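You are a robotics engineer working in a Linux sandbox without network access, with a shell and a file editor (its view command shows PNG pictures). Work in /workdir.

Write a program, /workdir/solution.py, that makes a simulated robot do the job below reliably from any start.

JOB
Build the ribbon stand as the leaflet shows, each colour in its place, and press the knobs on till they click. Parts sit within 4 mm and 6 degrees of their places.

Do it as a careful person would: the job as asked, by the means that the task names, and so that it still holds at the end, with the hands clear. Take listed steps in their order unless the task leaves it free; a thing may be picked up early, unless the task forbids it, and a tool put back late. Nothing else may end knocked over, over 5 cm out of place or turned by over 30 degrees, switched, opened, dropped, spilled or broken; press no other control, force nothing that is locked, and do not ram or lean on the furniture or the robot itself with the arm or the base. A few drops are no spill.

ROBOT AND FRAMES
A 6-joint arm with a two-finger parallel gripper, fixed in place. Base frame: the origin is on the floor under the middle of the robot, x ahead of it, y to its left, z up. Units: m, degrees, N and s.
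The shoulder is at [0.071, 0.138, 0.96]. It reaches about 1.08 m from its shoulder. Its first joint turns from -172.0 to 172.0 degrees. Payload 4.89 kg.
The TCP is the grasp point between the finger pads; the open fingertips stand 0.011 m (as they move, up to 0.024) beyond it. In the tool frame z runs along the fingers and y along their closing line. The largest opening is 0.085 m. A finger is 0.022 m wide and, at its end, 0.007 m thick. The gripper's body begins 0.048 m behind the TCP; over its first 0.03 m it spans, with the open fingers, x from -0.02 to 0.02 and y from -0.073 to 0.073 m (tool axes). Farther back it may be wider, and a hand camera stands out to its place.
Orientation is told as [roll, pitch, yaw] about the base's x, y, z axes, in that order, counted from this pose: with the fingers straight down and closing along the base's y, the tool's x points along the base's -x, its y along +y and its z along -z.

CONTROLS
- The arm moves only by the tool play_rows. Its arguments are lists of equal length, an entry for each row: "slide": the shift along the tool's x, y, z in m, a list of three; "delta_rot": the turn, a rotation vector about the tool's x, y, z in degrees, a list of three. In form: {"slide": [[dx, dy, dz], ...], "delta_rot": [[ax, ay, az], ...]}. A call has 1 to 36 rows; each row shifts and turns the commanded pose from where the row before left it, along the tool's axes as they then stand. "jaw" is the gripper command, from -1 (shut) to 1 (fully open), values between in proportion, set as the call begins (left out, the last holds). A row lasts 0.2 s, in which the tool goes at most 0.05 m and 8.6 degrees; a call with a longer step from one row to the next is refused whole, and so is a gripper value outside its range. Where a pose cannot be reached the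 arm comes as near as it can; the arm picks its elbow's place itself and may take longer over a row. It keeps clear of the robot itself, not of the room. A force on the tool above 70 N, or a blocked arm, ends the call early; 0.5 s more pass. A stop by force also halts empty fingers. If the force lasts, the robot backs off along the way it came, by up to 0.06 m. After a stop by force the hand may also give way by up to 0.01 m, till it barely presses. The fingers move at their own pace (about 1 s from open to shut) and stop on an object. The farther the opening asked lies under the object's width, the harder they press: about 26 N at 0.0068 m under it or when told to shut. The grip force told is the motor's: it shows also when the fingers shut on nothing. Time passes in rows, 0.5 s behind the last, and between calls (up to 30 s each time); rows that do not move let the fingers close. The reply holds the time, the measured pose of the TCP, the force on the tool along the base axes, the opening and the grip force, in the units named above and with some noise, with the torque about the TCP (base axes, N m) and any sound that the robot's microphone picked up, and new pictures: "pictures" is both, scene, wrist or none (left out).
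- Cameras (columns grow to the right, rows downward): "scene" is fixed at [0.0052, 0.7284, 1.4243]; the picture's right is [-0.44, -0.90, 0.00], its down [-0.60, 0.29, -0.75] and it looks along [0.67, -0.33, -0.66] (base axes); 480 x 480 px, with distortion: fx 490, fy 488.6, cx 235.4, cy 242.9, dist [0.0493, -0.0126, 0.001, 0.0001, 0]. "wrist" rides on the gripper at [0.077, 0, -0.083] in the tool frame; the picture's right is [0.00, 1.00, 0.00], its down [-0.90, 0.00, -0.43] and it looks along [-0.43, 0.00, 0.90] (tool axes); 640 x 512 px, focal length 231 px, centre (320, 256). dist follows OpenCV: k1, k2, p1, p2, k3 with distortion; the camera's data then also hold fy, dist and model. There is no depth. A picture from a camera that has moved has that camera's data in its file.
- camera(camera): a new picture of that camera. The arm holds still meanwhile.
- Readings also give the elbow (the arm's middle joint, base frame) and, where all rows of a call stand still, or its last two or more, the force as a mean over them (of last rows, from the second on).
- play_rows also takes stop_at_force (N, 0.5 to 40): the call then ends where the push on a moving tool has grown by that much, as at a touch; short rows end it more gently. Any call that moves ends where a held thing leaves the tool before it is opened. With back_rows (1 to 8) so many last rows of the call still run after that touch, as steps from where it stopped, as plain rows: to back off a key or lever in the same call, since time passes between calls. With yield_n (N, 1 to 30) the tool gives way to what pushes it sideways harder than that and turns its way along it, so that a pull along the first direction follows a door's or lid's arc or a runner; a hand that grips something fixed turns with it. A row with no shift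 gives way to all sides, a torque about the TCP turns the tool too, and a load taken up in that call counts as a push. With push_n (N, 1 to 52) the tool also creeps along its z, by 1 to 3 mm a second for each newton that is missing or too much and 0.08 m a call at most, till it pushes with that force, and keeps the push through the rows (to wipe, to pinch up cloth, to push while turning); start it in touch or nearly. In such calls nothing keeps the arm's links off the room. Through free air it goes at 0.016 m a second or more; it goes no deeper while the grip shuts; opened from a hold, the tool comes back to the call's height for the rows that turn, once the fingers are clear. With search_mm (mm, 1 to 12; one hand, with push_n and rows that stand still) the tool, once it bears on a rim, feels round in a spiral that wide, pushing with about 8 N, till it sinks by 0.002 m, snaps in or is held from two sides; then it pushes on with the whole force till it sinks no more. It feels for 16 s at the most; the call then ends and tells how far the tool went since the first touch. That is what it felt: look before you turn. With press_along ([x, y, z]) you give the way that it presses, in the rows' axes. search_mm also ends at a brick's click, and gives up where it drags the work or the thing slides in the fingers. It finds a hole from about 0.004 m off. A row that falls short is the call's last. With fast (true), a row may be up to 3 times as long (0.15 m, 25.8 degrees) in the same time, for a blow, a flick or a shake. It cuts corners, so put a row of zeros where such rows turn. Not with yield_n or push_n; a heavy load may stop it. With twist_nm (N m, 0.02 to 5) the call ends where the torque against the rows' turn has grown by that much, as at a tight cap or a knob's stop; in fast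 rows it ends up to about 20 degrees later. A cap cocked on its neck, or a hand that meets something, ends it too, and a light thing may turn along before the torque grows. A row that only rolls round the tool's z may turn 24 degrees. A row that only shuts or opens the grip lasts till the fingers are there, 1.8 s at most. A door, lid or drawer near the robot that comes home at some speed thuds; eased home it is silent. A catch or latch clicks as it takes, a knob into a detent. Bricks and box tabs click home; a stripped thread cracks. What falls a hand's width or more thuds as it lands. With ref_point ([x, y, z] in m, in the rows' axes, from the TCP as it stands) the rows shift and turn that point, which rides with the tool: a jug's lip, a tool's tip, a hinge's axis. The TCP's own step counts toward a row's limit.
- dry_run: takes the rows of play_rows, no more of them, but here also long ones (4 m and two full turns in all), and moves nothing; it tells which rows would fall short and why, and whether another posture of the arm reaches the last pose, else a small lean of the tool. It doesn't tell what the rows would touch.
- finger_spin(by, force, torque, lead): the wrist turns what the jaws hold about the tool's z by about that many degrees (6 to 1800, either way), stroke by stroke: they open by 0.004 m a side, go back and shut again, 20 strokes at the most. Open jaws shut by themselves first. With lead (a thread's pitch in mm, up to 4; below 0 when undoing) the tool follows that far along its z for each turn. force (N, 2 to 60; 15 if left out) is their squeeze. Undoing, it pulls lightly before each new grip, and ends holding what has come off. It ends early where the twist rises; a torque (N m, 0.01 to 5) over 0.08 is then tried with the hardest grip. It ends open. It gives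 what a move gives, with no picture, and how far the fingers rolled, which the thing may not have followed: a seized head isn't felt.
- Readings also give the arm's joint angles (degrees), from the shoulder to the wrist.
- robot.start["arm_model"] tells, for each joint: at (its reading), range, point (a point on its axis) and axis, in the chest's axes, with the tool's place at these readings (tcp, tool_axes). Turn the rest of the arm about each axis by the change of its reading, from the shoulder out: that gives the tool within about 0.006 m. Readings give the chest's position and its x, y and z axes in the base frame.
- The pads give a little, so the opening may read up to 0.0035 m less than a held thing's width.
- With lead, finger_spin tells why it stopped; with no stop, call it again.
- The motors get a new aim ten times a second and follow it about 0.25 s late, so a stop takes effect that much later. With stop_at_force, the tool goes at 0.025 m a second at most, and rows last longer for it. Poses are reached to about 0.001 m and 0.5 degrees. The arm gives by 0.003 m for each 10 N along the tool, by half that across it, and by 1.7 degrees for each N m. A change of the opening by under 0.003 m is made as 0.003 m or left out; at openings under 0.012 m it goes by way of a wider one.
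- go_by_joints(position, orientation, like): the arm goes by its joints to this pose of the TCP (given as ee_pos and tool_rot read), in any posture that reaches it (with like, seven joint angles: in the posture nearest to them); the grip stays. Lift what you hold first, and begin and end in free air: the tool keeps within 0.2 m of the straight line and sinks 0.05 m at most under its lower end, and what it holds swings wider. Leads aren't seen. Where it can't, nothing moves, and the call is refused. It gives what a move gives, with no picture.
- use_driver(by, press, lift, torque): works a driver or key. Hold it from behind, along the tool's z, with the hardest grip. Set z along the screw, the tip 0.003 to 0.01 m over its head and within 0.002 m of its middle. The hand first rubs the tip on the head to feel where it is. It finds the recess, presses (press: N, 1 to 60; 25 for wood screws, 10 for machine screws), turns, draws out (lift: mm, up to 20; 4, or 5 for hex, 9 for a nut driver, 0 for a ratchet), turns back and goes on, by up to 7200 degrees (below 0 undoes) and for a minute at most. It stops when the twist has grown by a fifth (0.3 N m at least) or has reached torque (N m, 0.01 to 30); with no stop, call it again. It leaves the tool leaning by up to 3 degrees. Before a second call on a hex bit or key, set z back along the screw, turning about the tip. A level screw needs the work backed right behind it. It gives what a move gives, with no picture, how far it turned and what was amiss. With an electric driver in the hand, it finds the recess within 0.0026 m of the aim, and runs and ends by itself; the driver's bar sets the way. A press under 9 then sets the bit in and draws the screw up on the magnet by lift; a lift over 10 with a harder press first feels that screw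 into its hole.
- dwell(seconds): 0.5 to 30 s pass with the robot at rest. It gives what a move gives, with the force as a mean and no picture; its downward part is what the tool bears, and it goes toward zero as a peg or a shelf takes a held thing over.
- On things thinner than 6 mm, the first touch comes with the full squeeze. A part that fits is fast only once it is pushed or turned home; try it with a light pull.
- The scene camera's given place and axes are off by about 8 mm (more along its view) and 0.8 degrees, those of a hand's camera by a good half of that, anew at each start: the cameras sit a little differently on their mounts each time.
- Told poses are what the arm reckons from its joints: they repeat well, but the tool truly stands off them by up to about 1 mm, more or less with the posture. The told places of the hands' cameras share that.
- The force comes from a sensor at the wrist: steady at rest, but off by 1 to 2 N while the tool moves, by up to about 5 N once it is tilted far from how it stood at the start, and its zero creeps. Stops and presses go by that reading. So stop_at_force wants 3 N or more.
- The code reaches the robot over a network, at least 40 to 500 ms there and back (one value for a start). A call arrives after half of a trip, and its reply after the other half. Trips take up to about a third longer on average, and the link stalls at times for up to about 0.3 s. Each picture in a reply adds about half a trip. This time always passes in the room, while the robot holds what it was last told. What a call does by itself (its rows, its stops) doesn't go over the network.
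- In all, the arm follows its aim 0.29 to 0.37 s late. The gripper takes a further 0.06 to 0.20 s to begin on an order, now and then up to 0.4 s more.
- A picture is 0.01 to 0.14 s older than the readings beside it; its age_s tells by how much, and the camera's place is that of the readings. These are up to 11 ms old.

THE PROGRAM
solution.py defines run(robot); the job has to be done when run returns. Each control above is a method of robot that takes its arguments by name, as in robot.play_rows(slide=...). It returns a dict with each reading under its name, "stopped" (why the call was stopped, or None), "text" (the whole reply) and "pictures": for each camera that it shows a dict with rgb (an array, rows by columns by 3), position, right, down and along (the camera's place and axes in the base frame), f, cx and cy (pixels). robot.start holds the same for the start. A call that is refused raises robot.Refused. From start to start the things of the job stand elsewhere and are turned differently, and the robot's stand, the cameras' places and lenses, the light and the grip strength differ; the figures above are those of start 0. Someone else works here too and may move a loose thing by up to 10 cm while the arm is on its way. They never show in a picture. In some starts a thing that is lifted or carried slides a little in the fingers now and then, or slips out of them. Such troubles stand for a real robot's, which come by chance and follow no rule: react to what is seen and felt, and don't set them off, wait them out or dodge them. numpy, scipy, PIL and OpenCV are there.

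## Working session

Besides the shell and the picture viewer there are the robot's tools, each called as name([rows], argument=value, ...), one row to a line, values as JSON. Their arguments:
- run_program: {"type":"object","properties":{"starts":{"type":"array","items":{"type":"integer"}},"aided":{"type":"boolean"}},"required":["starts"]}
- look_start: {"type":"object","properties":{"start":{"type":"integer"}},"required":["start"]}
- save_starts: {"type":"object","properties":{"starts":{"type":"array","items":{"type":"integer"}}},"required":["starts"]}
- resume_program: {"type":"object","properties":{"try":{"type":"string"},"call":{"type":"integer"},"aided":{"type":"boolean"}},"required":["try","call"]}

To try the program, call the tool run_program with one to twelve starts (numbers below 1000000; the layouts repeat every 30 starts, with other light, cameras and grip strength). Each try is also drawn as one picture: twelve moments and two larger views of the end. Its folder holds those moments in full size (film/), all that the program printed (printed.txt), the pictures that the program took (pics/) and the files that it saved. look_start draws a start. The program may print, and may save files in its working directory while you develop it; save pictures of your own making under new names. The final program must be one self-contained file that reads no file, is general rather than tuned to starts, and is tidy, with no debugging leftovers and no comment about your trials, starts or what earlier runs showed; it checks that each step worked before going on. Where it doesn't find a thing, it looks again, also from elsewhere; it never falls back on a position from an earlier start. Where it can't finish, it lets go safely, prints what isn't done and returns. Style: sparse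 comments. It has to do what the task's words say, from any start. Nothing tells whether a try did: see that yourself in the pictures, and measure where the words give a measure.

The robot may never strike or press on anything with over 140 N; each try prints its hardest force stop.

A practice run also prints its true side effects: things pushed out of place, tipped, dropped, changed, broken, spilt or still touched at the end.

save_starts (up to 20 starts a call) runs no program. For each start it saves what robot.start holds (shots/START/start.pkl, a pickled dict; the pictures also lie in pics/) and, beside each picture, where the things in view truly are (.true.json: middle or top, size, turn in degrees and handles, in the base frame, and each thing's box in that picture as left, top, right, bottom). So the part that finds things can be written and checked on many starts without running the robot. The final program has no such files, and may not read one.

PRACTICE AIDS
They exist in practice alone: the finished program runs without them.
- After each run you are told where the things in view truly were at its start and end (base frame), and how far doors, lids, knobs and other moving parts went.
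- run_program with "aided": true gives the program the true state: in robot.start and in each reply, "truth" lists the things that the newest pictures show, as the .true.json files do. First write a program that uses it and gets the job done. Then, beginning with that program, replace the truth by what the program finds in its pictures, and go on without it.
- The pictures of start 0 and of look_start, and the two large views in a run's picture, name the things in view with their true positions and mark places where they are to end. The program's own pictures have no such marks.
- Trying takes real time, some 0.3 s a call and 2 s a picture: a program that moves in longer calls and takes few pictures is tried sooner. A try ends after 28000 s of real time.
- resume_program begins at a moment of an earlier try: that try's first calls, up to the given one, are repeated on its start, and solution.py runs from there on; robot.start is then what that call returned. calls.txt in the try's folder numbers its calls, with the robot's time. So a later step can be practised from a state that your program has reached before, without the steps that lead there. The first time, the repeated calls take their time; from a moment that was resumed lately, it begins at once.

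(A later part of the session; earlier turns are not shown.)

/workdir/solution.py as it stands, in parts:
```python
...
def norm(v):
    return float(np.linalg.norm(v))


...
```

View /workdir/runs/017_start514187/film.png

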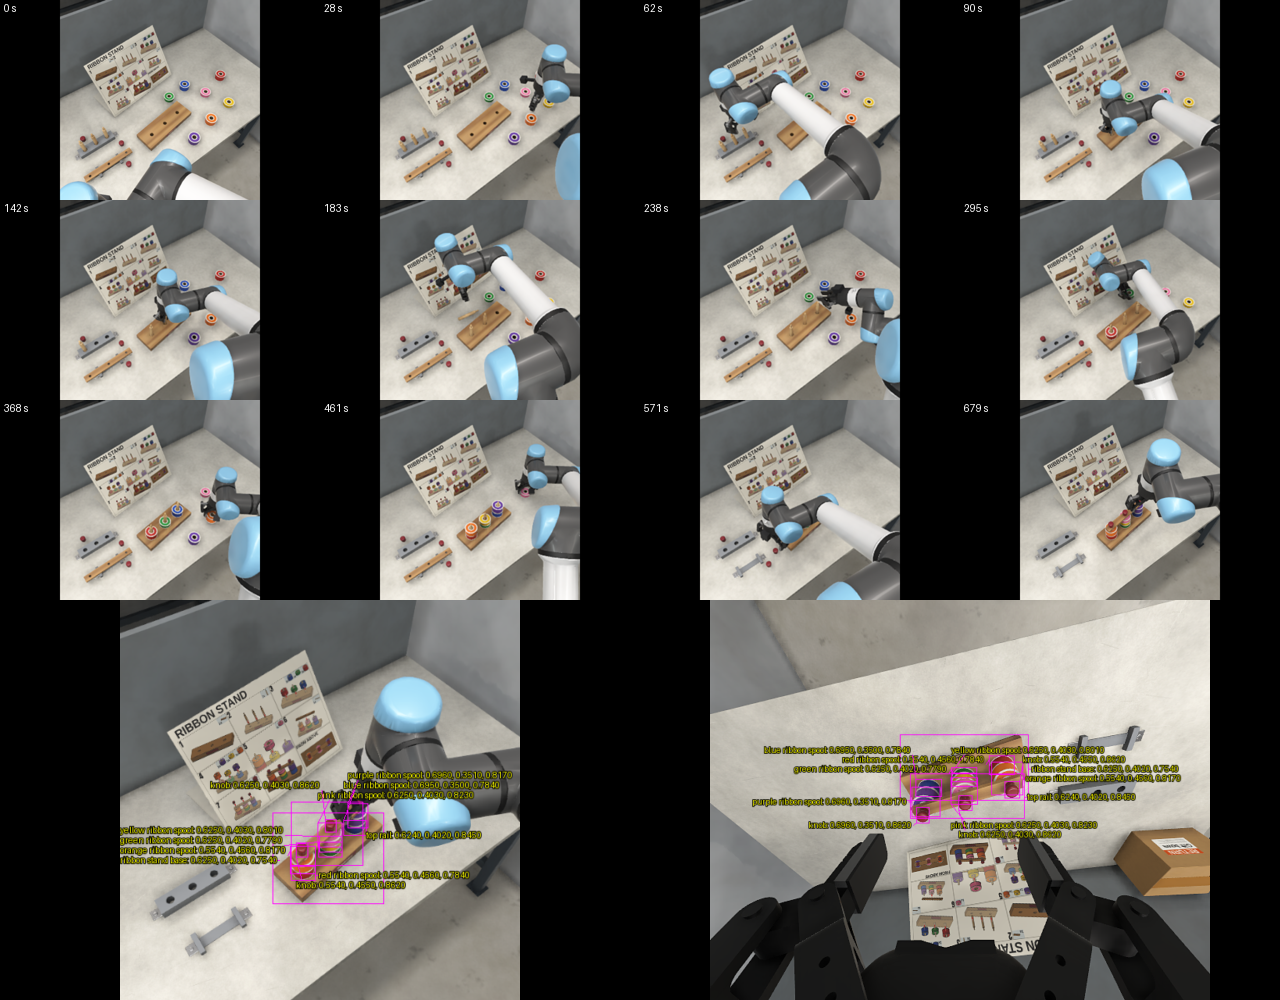

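run_program(starts=[724562,727204,463926,257440,48822,345226,367818,41034,44186,899278,587229,211289])

```text
start 724562: the program ran to its end; ended at 574 s after 157 calls; force stops 0; side effects: none; picture: runs/018_start724562/film.png
truly, at the start (base frame, m): ribbon stand base middle [0.624, 0.353, 0.754], turned -58.0 degrees; spindle middle [0.435, 0.668, 0.798], turned -45.0 degrees; spindle middle [0.474, 0.629, 0.798], turned -45.0 degrees; spindle middle [0.513, 0.59, 0.798], turned -45.0 degrees; red ribbon spool middle [0.848, 0.258, 0.756], turned 26.0 degrees; orange ribbon spool middle [0.719, 0.458, 0.756], turned -95.0 degrees; green ribbon spool middle [0.563, 0.203, 0.751], turned 10.0 degrees; yellow ribbon spool middle [0.793, -0.028, 0.751], turned -15.0 degrees; pink ribbon spool middle [0.991, -0.051, 0.751], turned 88.0 degrees; blue ribbon spool middle [1.023, 0.208, 0.756], turned -52.0 degrees; purple ribbon spool middle [0.735, 0.17, 0.756], turned 114.0 degrees; top rail middle [0.389, 0.544, 0.759], turned -45.0 degrees; knob middle [0.385, 0.651, 0.751], turned -31.0 degrees; knob middle [0.265, 0.527, 0.751], turned 135.0 degrees; knob middle [0.252, 0.608, 0.751], turned 112.0 degrees
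truly, at the end (base frame, m): ribbon stand base middle [0.623, 0.352, 0.754], turned -58.0 degrees; red ribbon spool middle [0.577, 0.427, 0.784], turned 108.0 degrees; orange ribbon spool middle [0.578, 0.427, 0.817], turned -93.0 degrees; green ribbon spool middle [0.624, 0.353, 0.779], turned 32.0 degrees; yellow ribbon spool middle [0.623, 0.353, 0.801], turned -14.0 degrees; pink ribbon spool middle [0.623, 0.352, 0.823], turned 130.0 degrees; blue ribbon spool middle [0.669, 0.277, 0.784], turned 90.0 degrees; purple ribbon spool middle [0.67, 0.278, 0.817], turned 125.0 degrees; top rail middle [0.622, 0.352, 0.845], turned -58.0 degrees; knob middle [0.577, 0.427, 0.862], turned -49.0 degrees; knob middle [0.623, 0.352, 0.862], turned 106.0 degrees; knob middle [0.669, 0.277, 0.862], turned 63.0 degrees
The ribbon stand is built.

start 727204: the program ran to its end; ended at 491 s after 153 calls; force stops 0; side effects: none; picture: runs/018_start727204/film.png
truly, at the start (base frame, m): ribbon stand base middle [0.612, 0.451, 0.754], turned -133.0 degrees; spindle middle [0.4, 0.774, 0.798], turned -45.0 degrees; spindle middle [0.438, 0.735, 0.798], turned -45.0 degrees; spindle middle [0.477, 0.697, 0.798], turned -45.0 degrees; red ribbon spool middle [0.785, 0.125, 0.756], turned -59.0 degrees; orange ribbon spool middle [0.778, 0.374, 0.756], turned -38.0 degrees; green ribbon spool middle [0.469, 0.31, 0.751], turned 131.0 degrees; yellow ribbon spool middle [0.897, 0.005, 0.751], turned -58.0 degrees; pink ribbon spool middle [0.826, 0.297, 0.751], turned -81.0 degrees; blue ribbon spool middle [0.615, 0.214, 0.756], turned 108.0 degrees; purple ribbon spool middle [0.927, 0.107, 0.756], turned 134.0 degrees; top rail middle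 [0.354, 0.651, 0.759], turned -45.0 degrees; knob middle [0.431, 0.418, 0.751], turned 14.0 degrees; knob middle [0.371, 0.388, 0.751], turned 99.0 degrees; knob middle [0.34, 0.857, 0.751], turned -19.0 degrees
truly, at the end (base frame, m): ribbon stand base middle [0.612, 0.451, 0.754], turned -133.0 degrees; red ribbon spool middle [0.671, 0.517, 0.784], turned -82.0 degrees; orange ribbon spool middle [0.672, 0.516, 0.817], turned -81.0 degrees; green ribbon spool middle [0.611, 0.452, 0.779], turned 19.0 degrees; yellow ribbon spool middle [0.612, 0.451, 0.801], turned -50.0 degrees; pink ribbon spool middle [0.612, 0.451, 0.823], turned -104.0 degrees; blue ribbon spool middle [0.553, 0.387, 0.784], turned 55.0 degrees; purple ribbon spool middle [0.553, 0.387, 0.817], turned 112.0 degrees; top rail middle [0.612, 0.452, 0.845], turned -132.0 degrees; knob middle [0.671, 0.516, 0.862], turned -38.0 degrees; knob middle [0.612, 0.451, 0.862], turned 37.0 degrees; knob middle [0.553, 0.387, 0.862], turned -101.0 degrees
The ribbon stand is built.

start 463926: the program ran to its end; ended at 504 s after 157 calls; force stops 0; side effects: none; picture: runs/018_start463926/film.png
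truly, at the start (base frame, m): ribbon stand base middle [0.641, 0.345, 0.754], turned -53.0 degrees; spindle middle [0.435, 0.668, 0.798], turned -45.0 degrees; spindle middle [0.474, 0.63, 0.798], turned -45.0 degrees; spindle middle [0.512, 0.591, 0.798], turned -45.0 degrees; red ribbon spool middle [0.934, -0.004, 0.756], turned -119.0 degrees; orange ribbon spool middle [0.804, 0.054, 0.756], turned -108.0 degrees; green ribbon spool middle [0.862, -0.078, 0.751], turned 73.0 degrees; yellow ribbon spool middle [0.843, 0.146, 0.751], turned 22.0 degrees; pink ribbon spool middle [0.564, 0.24, 0.751], turned 102.0 degrees; blue ribbon spool middle [0.981, 0.143, 0.756], turned 47.0 degrees; purple ribbon spool middle [0.642, 0.136, 0.756], turned 146.0 degrees; top rail middle [0.389, 0.545, 0.759], turned -45.0 degrees; knob middle [0.653, 0.488, 0.751], turned -53.0 degrees; knob middle [0.629, 0.533, 0.751], turned -85.0 degrees; knob middle [0.429, 0.365, 0.751], turned -39.0 degrees
truly, at the end (base frame, m): ribbon stand base middle [0.641, 0.345, 0.754], turned -53.0 degrees; red ribbon spool middle [0.588, 0.415, 0.784], turned 34.0 degrees; orange ribbon spool middle [0.589, 0.415, 0.817], turned -71.0 degrees; green ribbon spool middle [0.642, 0.344, 0.779], turned 172.0 degrees; yellow ribbon spool middle [0.642, 0.344, 0.801], turned 20.0 degrees; pink ribbon spool middle [0.642, 0.345, 0.823], turned 110.0 degrees; blue ribbon spool middle [0.694, 0.274, 0.784], turned 164.0 degrees; purple ribbon spool middle [0.696, 0.275, 0.817], turned 163.0 degrees; top rail middle [0.641, 0.345, 0.845], turned -53.0 degrees; knob middle [0.588, 0.415, 0.862], turned -116.0 degrees; knob middle [0.641, 0.345, 0.862], turned -98.0 degrees; knob middle [0.695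, 0.274, 0.862], turned -51.0 degrees
Trying again: the red spool is not where it was.
The ribbon stand is built.

start 257440: the program ran to its end; ended at 603 s after 176 calls; force stops 0; side effects: none; picture: runs/018_start257440/film.png
truly, at the start (base frame, m): ribbon stand base middle [0.474, 0.443, 0.754], turned -49.0 degrees; spindle middle [0.435, 0.81, 0.798], turned -45.0 degrees; spindle middle [0.473, 0.771, 0.798], turned -45.0 degrees; spindle middle [0.512, 0.732, 0.798], turned -45.0 degrees; red ribbon spool middle [0.705, 0.383, 0.756], turned -119.0 degrees; orange ribbon spool middle [0.933, 0.107, 0.756], turned 114.0 degrees; green ribbon spool middle [0.682, 0.55, 0.751], turned 179.0 degrees; yellow ribbon spool middle [0.819, 0.142, 0.751], turned 110.0 degrees; pink ribbon spool middle [0.773, 0.476, 0.751], turned 57.0 degrees; blue ribbon spool middle [0.919, 0.393, 0.756], turned -164.0 degrees; purple ribbon spool middle [0.692, 0.244, 0.756], turned 129.0 degrees; top rail middle [0.389, 0.686, 0.759], turned -45.0 degrees; knob middle [0.531, 0.635, 0.751], turned -159.0 degrees; knob middle [0.6, 0.507, 0.751], turned -11.0 degrees; knob middle [0.32, 0.821, 0.751], turned 16.0 degrees
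truly, at the end (base frame, m): ribbon stand base middle [0.474, 0.443, 0.754], turned -49.0 degrees; red ribbon spool middle [0.416, 0.51, 0.784], turned -95.0 degrees; orange ribbon spool middle [0.417, 0.51, 0.817], turned 154.0 degrees; green ribbon spool middle [0.474, 0.443, 0.779], turned -116.0 degrees; yellow ribbon spool middle [0.474, 0.444, 0.801], turned 111.0 degrees; pink ribbon spool middle [0.475, 0.443, 0.823], turned 78.0 degrees; blue ribbon spool middle [0.531, 0.377, 0.784], turned -44.0 degrees; purple ribbon spool middle [0.532, 0.378, 0.817], turned 150.0 degrees; top rail middle [0.474, 0.443, 0.845], turned 131.0 degrees; knob middle [0.474, 0.443, 0.862], turned -170.0 degrees; knob middle [0.416, 0.51, 0.862], turned 18.0 degrees; knob middle [0.532, 0.377, 0.862], turned -13.0 degrees
Trying again: the top rail is not in the fingers.
Trying again: the top rail lies awkwardly.
The ribbon stand is built.

start 48822: the program ran to its end; ended at 488 s after 155 calls; force stops 0; side effects: none; picture: runs/018_start48822/film.png
truly, at the start (base frame, m): ribbon stand base middle [0.644, 0.538, 0.754], turned 129.0 degrees; spindle middle [0.4, 0.845, 0.798], turned -45.0 degrees; spindle middle [0.438, 0.806, 0.798], turned -45.0 degrees; spindle middle [0.477, 0.767, 0.798], turned -45.0 degrees; red ribbon spool middle [0.816, 0.153, 0.756], turned -121.0 degrees; orange ribbon spool middle [0.66, 0.301, 0.756], turned 116.0 degrees; green ribbon spool middle [0.763, 0.376, 0.751], turned 165.0 degrees; yellow ribbon spool middle [0.712, 0.19, 0.751], turned 151.0 degrees; pink ribbon spool middle [0.858, 0.283, 0.751], turned 176.0 degrees; blue ribbon spool middle [0.883, 0.41, 0.756], turned -137.0 degrees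; purple ribbon spool middle [0.475, 0.448, 0.756], turned 73.0 degrees; top rail middle [0.354, 0.721, 0.759], turned -45.0 degrees; knob middle [0.403, 0.608, 0.751], turned 153.0 degrees; knob middle [0.236, 0.772, 0.751], turned 52.0 degrees; knob middle [0.489, 0.714, 0.751], turned 75.0 degrees
truly, at the end (base frame, m): ribbon stand base middle [0.644, 0.538, 0.754], turned 129.0 degrees; red ribbon spool middle [0.7, 0.471, 0.784], turned -122.0 degrees; orange ribbon spool middle [0.701, 0.471, 0.817], turned 126.0 degrees; green ribbon spool middle [0.645, 0.538, 0.779], turned 174.0 degrees; yellow ribbon spool middle [0.644, 0.539, 0.801], turned 150.0 degrees; pink ribbon spool middle [0.646, 0.539, 0.823], turned -155.0 degrees; blue ribbon spool middle [0.589, 0.607, 0.784], turned 173.0 degrees; purple ribbon spool middle [0.589, 0.607, 0.817], turned 83.0 degrees; top rail middle [0.644, 0.539, 0.845], turned -51.0 degrees; knob middle [0.645, 0.538, 0.862], turned 132.0 degrees; knob middle [0.589, 0.608, 0.862], turned 22.0 degrees; knob middle [0.7, 0.471, 0.862], turned 44.0 degrees
The ribbon stand is built.

start 345226: the program ran to its end; ended at 489 s after 148 calls; force stops 0; side effects: none; picture: runs/018_start345226/film.png
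truly, at the start (base frame, m): ribbon stand base middle [0.331, 0.478, 0.754], turned -49.0 degrees; spindle middle [0.4, 0.774, 0.798], turned -45.0 degrees; spindle middle [0.438, 0.735, 0.798], turned -45.0 degrees; spindle middle [0.477, 0.697, 0.798], turned -45.0 degrees; red ribbon spool middle [0.571, 0.445, 0.756], turned -108.0 degrees; orange ribbon spool middle [0.654, 0.28, 0.756], turned 16.0 degrees; green ribbon spool middle [0.722, 0.538, 0.751], turned 36.0 degrees; yellow ribbon spool middle [0.901, 0.155, 0.751], turned -172.0 degrees; pink ribbon spool middle [0.712, 0.361, 0.751], turned 37.0 degrees; blue ribbon spool middle [0.509, 0.343, 0.756], turned 64.0 degrees; purple ribbon spool middle [0.815, 0.424, 0.756], turned -56.0 degrees; top rail middle [0.354, 0.651, 0.759], turned -45.0 degrees; knob middle [0.189, 0.655, 0.751], turned -163.0 degrees; knob middle [0.163, 0.6, 0.751], turned 25.0 degrees; knob middle [0.626, 0.568, 0.751], turned -70.0 degrees
truly, at the end (base frame, m): ribbon stand base middle [0.331, 0.478, 0.754], turned -49.0 degrees; red ribbon spool middle [0.273, 0.545, 0.784], turned -87.0 degrees; orange ribbon spool middle [0.274, 0.545, 0.817], turned 57.0 degrees; green ribbon spool middle [0.331, 0.478, 0.779], turned 117.0 degrees; yellow ribbon spool middle [0.331, 0.478, 0.801], turned -91.0 degrees; pink ribbon spool middle [0.331, 0.479, 0.823], turned 57.0 degrees; blue ribbon spool middle [0.389, 0.412, 0.784], turned 86.0 degrees; purple ribbon spool middle [0.389, 0.412, 0.817], turned -35.0 degrees; top rail middle [0.33, 0.478, 0.845], turned -49.0 degrees; knob middle [0.331, 0.478, 0.862], turned -180.0 degrees; knob middle [0.273, 0.545, 0.862], turned 6.0 degrees; knob middle [0.389, 0.412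, 0.862], turned -70.0 degrees
The ribbon stand is built.

start 367818: the program ran to its end; ended at 483 s after 152 calls; force stops 0; side effects: none; picture: runs/018_start367818/film.png
truly, at the start (base frame, m): ribbon stand base middle [0.58, 0.483, 0.754], turned 31.0 degrees; spindle middle [0.435, 0.739, 0.798], turned -45.0 degrees; spindle middle [0.474, 0.7, 0.798], turned -45.0 degrees; spindle middle [0.513, 0.661, 0.798], turned -45.0 degrees; red ribbon spool middle [0.826, 0.165, 0.756], turned 156.0 degrees; orange ribbon spool middle [0.435, 0.335, 0.756], turned -6.0 degrees; green ribbon spool middle [0.541, 0.242, 0.751], turned -43.0 degrees; yellow ribbon spool middle [0.787, 0.319, 0.751], turned -8.0 degrees; pink ribbon spool middle [0.912, 0.208, 0.751], turned 119.0 degrees; blue ribbon spool middle [0.758, 0.467, 0.756], turned 79.0 degrees; purple ribbon spool middle [0.611, 0.188, 0.756], turned -178.0 degrees; top rail middle [0.389, 0.615, 0.759], turned -45.0 degrees; knob middle [0.274, 0.593, 0.751], turned -177.0 degrees; knob middle [0.469, 0.779, 0.751], turned 134.0 degrees; knob middle [0.636, 0.333, 0.751], turned -124.0 degrees
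truly, at the end (base frame, m): ribbon stand base middle [0.58, 0.483, 0.754], turned 31.0 degrees; red ribbon spool middle [0.505, 0.437, 0.784], turned 127.0 degrees; orange ribbon spool middle [0.505, 0.437, 0.817], turned 66.0 degrees; green ribbon spool middle [0.58, 0.482, 0.779], turned -92.0 degrees; yellow ribbon spool middle [0.58, 0.483, 0.801], turned -33.0 degrees; pink ribbon spool middle [0.581, 0.483, 0.823], turned 90.0 degrees; blue ribbon spool middle [0.655, 0.528, 0.784], turned 80.0 degrees; purple ribbon spool middle [0.656, 0.528, 0.817], turned -87.0 degrees; top rail middle [0.579, 0.482, 0.845], turned -149.0 degrees; knob middle [0.655, 0.528, 0.862], turned -139.0 degrees; knob middle [0.58, 0.483, 0.862], turned 45.0 degrees; knob middle [0.504, 0.437, 0.862], turned -43.0 degrees
The ribbon stand is built.

start 41034: the program ran to its end; ended at 520 s after 157 calls; force stops 0; side effects: none; picture: runs/018_start41034/film.png
truly, at the start (base frame, m): ribbon stand base middle [0.678, 0.466, 0.754], turned 145.0 degrees; spindle middle [0.435, 0.739, 0.798], turned -45.0 degrees; spindle middle [0.473, 0.7, 0.798], turned -45.0 degrees; spindle middle [0.512, 0.661, 0.798], turned -45.0 degrees; red ribbon spool middle [0.786, 0.281, 0.756], turned -123.0 degrees; orange ribbon spool middle [0.626, 0.325, 0.756], turned 87.0 degrees; green ribbon spool middle [0.833, 0.181, 0.751], turned 133.0 degrees; yellow ribbon spool middle [0.93, 0.098, 0.751], turned -117.0 degrees; pink ribbon spool middle [0.845, -0.022, 0.751], turned 9.0 degrees; blue ribbon spool middle [0.933, 0.304, 0.756], turned 15.0 degrees; purple ribbon spool middle [0.683, 0.134, 0.756], turned -43.0 degrees; top rail middle [0.389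, 0.615, 0.759], turned -45.0 degrees; knob middle [0.453, 0.832, 0.751], turned 20.0 degrees; knob middle [0.227, 0.698, 0.751], turned -108.0 degrees; knob middle [0.498, 0.433, 0.751], turned 162.0 degrees
truly, at the end (base frame, m): ribbon stand base middle [0.678, 0.466, 0.754], turned 145.0 degrees; red ribbon spool middle [0.751, 0.415, 0.784], turned 130.0 degrees; orange ribbon spool middle [0.751, 0.416, 0.817], turned 101.0 degrees; green ribbon spool middle [0.678, 0.466, 0.779], turned 48.0 degrees; yellow ribbon spool middle [0.679, 0.467, 0.801], turned -103.0 degrees; pink ribbon spool middle [0.679, 0.466, 0.823], turned 43.0 degrees; blue ribbon spool middle [0.606, 0.516, 0.784], turned 179.0 degrees; purple ribbon spool middle [0.607, 0.517, 0.817], turned -8.0 degrees; top rail middle [0.678, 0.466, 0.845], turned -35.0 degrees; knob middle [0.679, 0.466, 0.862], turned -8.0 degrees; knob middle [0.607, 0.517, 0.862], turned -133.0 degrees; knob middle [0.751, 0.416, 0.862], turned 169.0 degrees
Trying again: the red spool is not where it was.
The ribbon stand is built.

start 44186: the program ran to its end; ended at 516 s after 153 calls; force stops 0; side effects: none; picture: runs/018_start44186/film.png
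truly, at the start (base frame, m): ribbon stand base middle [0.471, 0.448, 0.754], turned -128.0 degrees; spindle middle [0.329, 0.774, 0.798], turned -45.0 degrees; spindle middle [0.368, 0.735, 0.798], turned -45.0 degrees; spindle middle [0.407, 0.697, 0.798], turned -45.0 degrees; red ribbon spool middle [0.642, 0.277, 0.756], turned 79.0 degrees; orange ribbon spool middle [0.754, 0.317, 0.756], turned 130.0 degrees; green ribbon spool middle [0.568, 0.216, 0.751], turned 89.0 degrees; yellow ribbon spool middle [0.759, 0.165, 0.751], turned -140.0 degrees; pink ribbon spool middle [0.835, 0.113, 0.751], turned 6.0 degrees; blue ribbon spool middle [0.654, 0.437, 0.756], turned 12.0 degrees; purple ribbon spool middle [0.821, 0.265, 0.756], turned -163.0 degrees; top rail middle [0.283, 0.651, 0.759], turned -45.0 degrees; knob middle [0.172, 0.701, 0.751], turned 40.0 degrees; knob middle [0.156, 0.594, 0.751], turned -28.0 degrees; knob middle [0.204, 0.806, 0.751], turned -160.0 degrees; leaflet middle [0.662, 0.674, 0.873], turned -43.0 degrees
truly, at the end (base frame, m): ribbon stand base middle [0.471, 0.448, 0.754], turned -128.0 degrees; red ribbon spool middle [0.527, 0.518, 0.784], turned 51.0 degrees; orange ribbon spool middle [0.527, 0.517, 0.817], turned 101.0 degrees; green ribbon spool middle [0.471, 0.449, 0.779], turned 41.0 degrees; yellow ribbon spool middle [0.472, 0.448, 0.801], turned -138.0 degrees; pink ribbon spool middle [0.472, 0.449, 0.823], turned -2.0 degrees; blue ribbon spool middle [0.416, 0.38, 0.784], turned -56.0 degrees; purple ribbon spool middle [0.417, 0.379, 0.817], turned 169.0 degrees; top rail middle [0.471, 0.448, 0.845], turned -128.0 degrees; knob middle [0.471, 0.448, 0.862], turned -40.0 degrees; knob middle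 [0.526, 0.517, 0.862], turned -117.0 degrees; knob middle [0.417, 0.38, 0.862], turned 112.0 degrees; leaflet middle [0.662, 0.674, 0.873], turned -43.0 degrees
The ribbon stand is built.

start 899278: the program ran to its end; ended at 496 s after 150 calls; force stops 0; side effects: none; picture: runs/018_start899278/film.png
truly, at the start (base frame, m): ribbon stand base middle [0.511, 0.418, 0.754], turned -122.0 degrees; spindle middle [0.435, 0.739, 0.798], turned -45.0 degrees; spindle middle [0.474, 0.7, 0.798], turned -45.0 degrees; spindle middle [0.513, 0.661, 0.798], turned -45.0 degrees; red ribbon spool middle [0.936, 0.139, 0.756], turned 14.0 degrees; orange ribbon spool middle [0.748, 0.434, 0.756], turned 96.0 degrees; green ribbon spool middle [0.564, 0.238, 0.751], turned 50.0 degrees; yellow ribbon spool middle [0.849, 0.007, 0.751], turned 10.0 degrees; pink ribbon spool middle [0.7, 0.168, 0.751], turned 176.0 degrees; blue ribbon spool middle [0.799, 0.262, 0.756], turned 170.0 degrees; purple ribbon spool middle [0.678, 0.328, 0.756], turned 3.0 degrees; top rail middle [0.389, 0.615, 0.759], turned -45.0 degrees; knob middle [0.501, 0.606, 0.751], turned -35.0 degrees; knob middle [0.244, 0.545, 0.751], turned 177.0 degrees; knob middle [0.612, 0.585, 0.751], turned 140.0 degrees
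truly, at the end (base frame, m): ribbon stand base middle [0.511, 0.418, 0.754], turned -122.0 degrees; red ribbon spool middle [0.558, 0.493, 0.784], turned 68.0 degrees; orange ribbon spool middle [0.559, 0.493, 0.817], turned 64.0 degrees; green ribbon spool middle [0.511, 0.418, 0.779], turned 8.0 degrees; yellow ribbon spool middle [0.511, 0.419, 0.801], turned 23.0 degrees; pink ribbon spool middle [0.511, 0.419, 0.823], turned 174.0 degrees; blue ribbon spool middle [0.464, 0.344, 0.784], turned 158.0 degrees; purple ribbon spool middle [0.466, 0.343, 0.817], turned -28.0 degrees; top rail middle [0.511, 0.418, 0.845], turned -121.0 degrees; knob middle [0.558, 0.493, 0.862], turned -88.0 degrees; knob middle [0.466, 0.344, 0.862], turned 106.0 degrees; knob middle [0.512, 0.418, 0.862], turned 106.0 degrees
The ribbon stand is built.

start 587229: the program ran to its end; ended at 500 s after 154 calls; force stops 0; side effects: none; picture: runs/018_start587229/film.png
truly, at the start (base frame, m): ribbon stand base middle [0.507, 0.536, 0.754], turned 51.0 degrees; spindle middle [0.364, 0.81, 0.798], turned -45.0 degrees; spindle middle [0.403, 0.771, 0.798], turned -45.0 degrees; spindle middle [0.442, 0.732, 0.798], turned -45.0 degrees; red ribbon spool middle [0.811, 0.304, 0.756], turned -4.0 degrees; orange ribbon spool middle [0.642, 0.227, 0.756], turned -52.0 degrees; green ribbon spool middle [0.684, 0.35, 0.751], turned 78.0 degrees; yellow ribbon spool middle [0.741, 0.063, 0.751], turned -64.0 degrees; pink ribbon spool middle [0.771, 0.444, 0.751], turned -156.0 degrees; blue ribbon spool middle [0.705, 0.169, 0.756], turned 80.0 degrees; purple ribbon spool middle [0.992, 0.296, 0.756], turned -90.0 degrees; top rail middle [0.318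, 0.686, 0.759], turned -45.0 degrees; knob middle [0.408, 0.825, 0.751], turned -154.0 degrees; knob middle [0.421, 0.681, 0.751], turned 57.0 degrees; knob middle [0.517, 0.382, 0.751], turned 11.0 degrees
truly, at the end (base frame, m): ribbon stand base middle [0.507, 0.536, 0.754], turned 51.0 degrees; red ribbon spool middle [0.453, 0.468, 0.784], turned -2.0 degrees; orange ribbon spool middle [0.453, 0.468, 0.817], turned -81.0 degrees; green ribbon spool middle [0.508, 0.536, 0.779], turned 19.0 degrees; yellow ribbon spool middle [0.507, 0.536, 0.801], turned -53.0 degrees; pink ribbon spool middle [0.507, 0.537, 0.823], turned 176.0 degrees; blue ribbon spool middle [0.561, 0.605, 0.784], turned 61.0 degrees; purple ribbon spool middle [0.562, 0.605, 0.817], turned -109.0 degrees; top rail middle [0.507, 0.536, 0.845], turned -129.0 degrees; knob middle [0.562, 0.605, 0.862], turned 137.0 degrees; knob middle [0.507, 0.536, 0.862], turned -11.0 degrees; knob middle [0.452, 0.467, 0.862], turned -38.0 degrees
The ribbon stand is built.

start 211289: the program ran to its end; ended at 600 s after 163 calls; force stops 0; side effects: none; picture: runs/018_start211289/film.png
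truly, at the start (base frame, m): ribbon stand base middle [0.594, 0.487, 0.754], turned -130.0 degrees; spindle middle [0.364, 0.81, 0.798], turned -45.0 degrees; spindle middle [0.403, 0.771, 0.798], turned -45.0 degrees; spindle middle [0.442, 0.732, 0.798], turned -45.0 degrees; red ribbon spool middle [0.892, 0.217, 0.756], turned -149.0 degrees; orange ribbon spool middle [0.401, 0.501, 0.756], turned -109.0 degrees; green ribbon spool middle [0.773, 0.453, 0.751], turned 51.0 degrees; yellow ribbon spool middle [0.734, 0.129, 0.751], turned 137.0 degrees; pink ribbon spool middle [0.866, 0.388, 0.751], turned -98.0 degrees; blue ribbon spool middle [0.405, 0.378, 0.756], turned 146.0 degrees; purple ribbon spool middle [0.595, 0.225, 0.756], turned 103.0 degrees; top rail middle [0.318, 0.686, 0.759], turned -45.0 degrees; knob middle [0.218, 0.792, 0.751], turned 75.0 degrees; knob middle [0.49, 0.545, 0.751], turned 87.0 degrees; knob middle [0.302, 0.523, 0.751], turned -60.0 degrees
truly, at the end (base frame, m): ribbon stand base middle [0.594, 0.487, 0.754], turned -130.0 degrees; red ribbon spool middle [0.651, 0.554, 0.784], turned -120.0 degrees; orange ribbon spool middle [0.651, 0.555, 0.817], turned -149.0 degrees; green ribbon spool middle [0.594, 0.488, 0.779], turned 51.0 degrees; yellow ribbon spool middle [0.594, 0.488, 0.801], turned 136.0 degrees; pink ribbon spool middle [0.594, 0.488, 0.823], turned -129.0 degrees; blue ribbon spool middle [0.537, 0.421, 0.784], turned 72.0 degrees; purple ribbon spool middle [0.537, 0.42, 0.817], turned 72.0 degrees; top rail middle [0.593, 0.487, 0.845], turned -130.0 degrees; knob middle [0.537, 0.421, 0.862], turned -14.0 degrees; knob middle [0.651, 0.554, 0.862], turned 26.0 degrees; knob middle [0.594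, 0.487, 0.862], turned -130.0 degrees
Trying again: the orange spool is not in the fingers.
The ribbon stand is built.
```

```bash
cd /workdir && cat > meas.py <<'EOF'
import numpy as np,glob,cv2
# base x y yaw | red orange green yellow pink blue purple rail knob knob knob (mm) | rail yaw
D="""587 397 -119 631 473 631 474 587 397 588 397 588 396 546 319 546 320 587 397 587 397 630 474 546 320 -119
681 180 -86 675 268 676 268 681 179 681 180 681 179 687 91 688 92 680 180 675 268 687 92 680 180 -86
564 527 -50 507 594 508 594 563 526 564 527 564 527 620 459 621 459 563 526 507 594 620 459 564 526 -50
443 516 82 430 429 430 430 442 516 443 517 443 517 456 604 457 604 443 517 456 605 430 429 443 516 -99
582 397 -44 519 458 520 459 583 397 582 397 583 397 645 335 646 337 582 397 519 458 646 336 582 397 -44
661 517 43 597 458 597 457 661 517 661 517 661 517 726 577 726 577 661 517 661 517 725 577 597 457 -137
625 402 -37 554 456 554 456 625 402 625 403 625 403 695 350 696 351 624 402 625 403 696 351 554 455 -36
468 493 87 463 405 465 405 468 493 468 493 468 493 472 580 473 581 468 493 472 581 468 493 464 404 -93
458 487 -45 395 550 396 550 457 487 458 487 458 488 520 425 520 426 457 487 457 487 395 550 520 425 -45
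631 332 25 551 294 551 295 630 332 631 332 631 332 710 370 710 370 630 332 711 369 631 332 551 294 -155
755 492 -60 711 568 711 568 755 492 756 492 756 492 800 416 800 416 755 492 711 568 755 492 800 416 -60
704 431 132 762 365 763 366 704 431 704 432 704 432 645 498 646 497 703 431 704 431 645 497 762 366 -49
623 352 -58 577 427 578 427 624 353 623 353 623 352 669 277 670 278 622 352 577 427 623 352 669 277 -58
612 451 -133 671 517 672 516 611 452 612 451 612 451 553 387 553 387 612 452 671 516 612 451 553 387 -132
641 345 -53 588 415 589 415 642 344 642 344 642 345 694 274 696 275 641 345 588 415 641 345 695 274 -53
474 443 -49 416 510 417 510 474 443 474 444 475 443 531 377 532 378 474 443 474 443 416 510 532 377 131
644 538 129 700 471 701 471 645 538 644 539 646 539 589 607 589 607 644 539 645 538 589 608 700 471 -51
331 478 -49 273 545 274 545 331 478 331 478 331 479 389 412 389 412 330 478 331 478 273 545 389 412 -49
580 483 31 505 437 505 437 580 482 580 483 581 483 655 528 656 528 579 482 655 528 580 483 504 437 -149
678 466 145 751 415 751 416 678 466 679 467 679 466 606 516 607 517 678 466 679 466 607 517 751 416 -35
471 448 -128 527 518 527 517 471 449 472 448 472 449 416 380 417 379 471 448 471 448 526 517 417 380 -128
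511 418 -122 558 493 559 493 511 418 511 419 511 419 464 344 466 343 511 418 558 493 466 344 512 418 -121
507 536 51 453 468 453 468 508 536 507 536 507 537 561 605 562 605 507 536 562 605 507 536 452 467 -129
594 487 -130 651 554 651 555 594 488 594 488 594 488 537 421 537 420 593 487 537 421 651 554 594 487 -130"""
W=[];A=[]
for l in D.split('\n'):
    v=np.array(l.split(),float); u=np.array([np.cos(np.radians(v[2])),np.sin(np.radians(v[2]))]); P=v[3:25].reshape(11,2)-v[:2]
    P[8:]=P[8:][np.argsort(P[8:]@u)]
    W.append(np.linalg.norm(P-88*np.array([-1,-1,0,0,0,1,1,0,-1,0,1])[:,None]*u,axis=1).max()); A.append(abs((v[25]-v[2]+90)%180-90))
print(np.round(W,1),max(W),max(A))
T=[]
for d in sorted(glob.glob('runs/01[78]_*')):
    im=cv2.imread(sorted(glob.glob(d+'/pics/*_wrist.png'))[-1])[60:290,205:475].copy(); cv2.putText(im,d.split('start')[1],(3,14),0,0.5,(0,0,255),1); T.append(im)
cv2.imwrite('v/ends.png',np.vstack([np.hstack(T[i:i+6]) for i in range(0,24,6)]))
EOF
python3 meas.py; cmp solution.py runs/018_start211289/solution.py && cmp solution.py runs/017_start1225/solution.py && echo same file
```

```text
[2.  1.2 1.4 2.  1.6 1.1 2.1 1.6 1.2 1.1 1.  1.6 1.7 1.9 2.1 1.4 2.2 1.
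 1.4 1.4 1.9 1.7 1.5 1.5] 2.23606797749979 1.0
same file
```

View /workdir/v/ends.png

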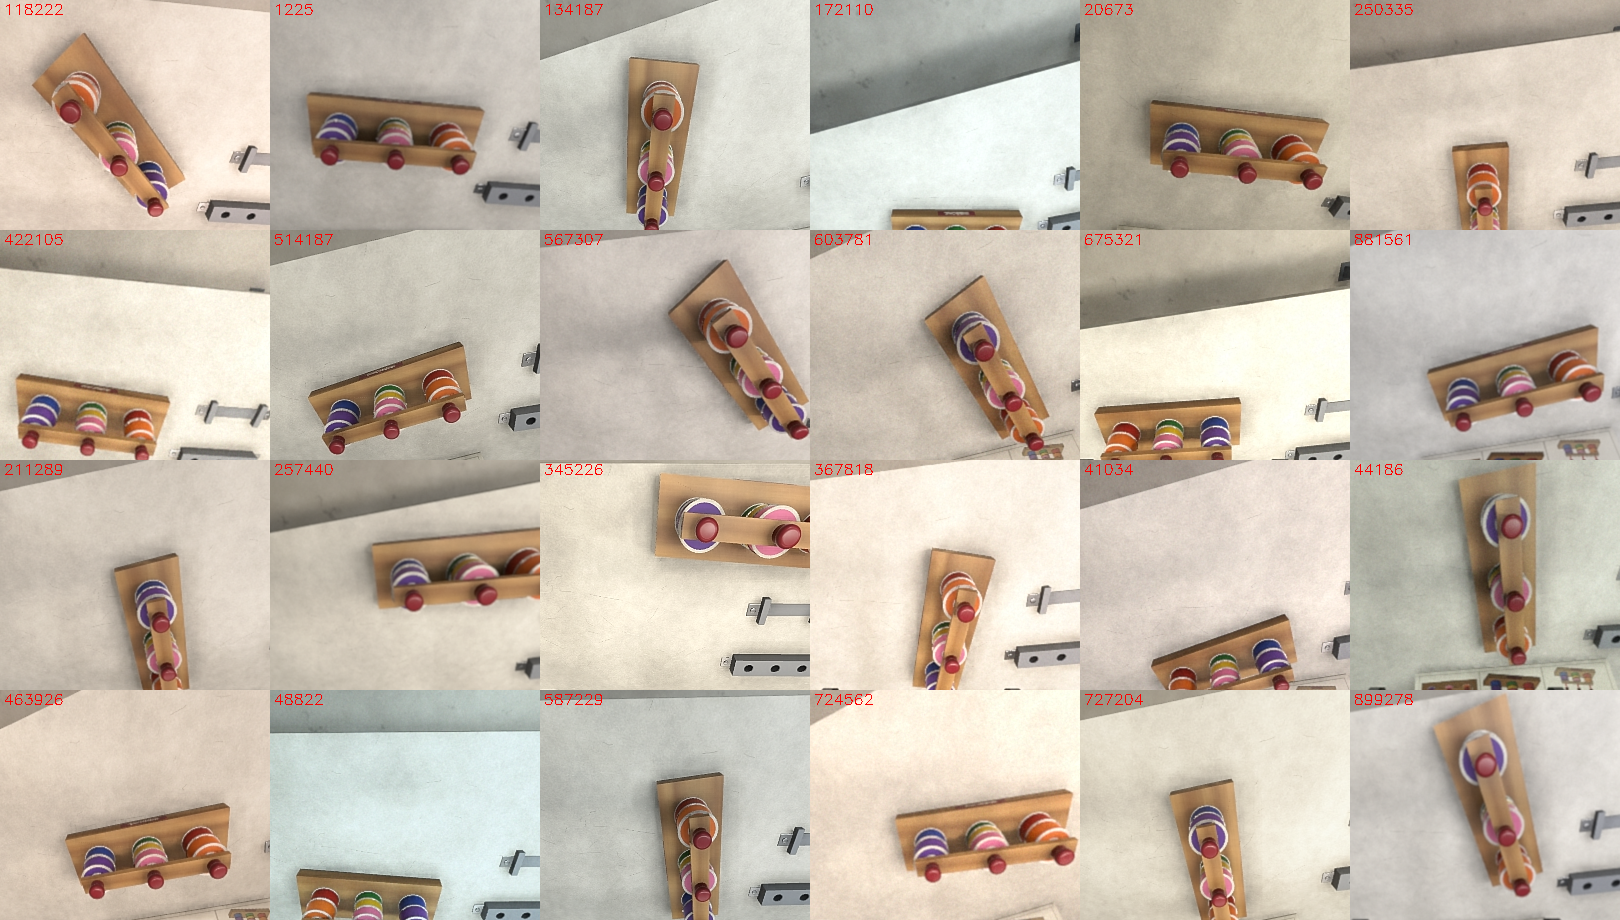

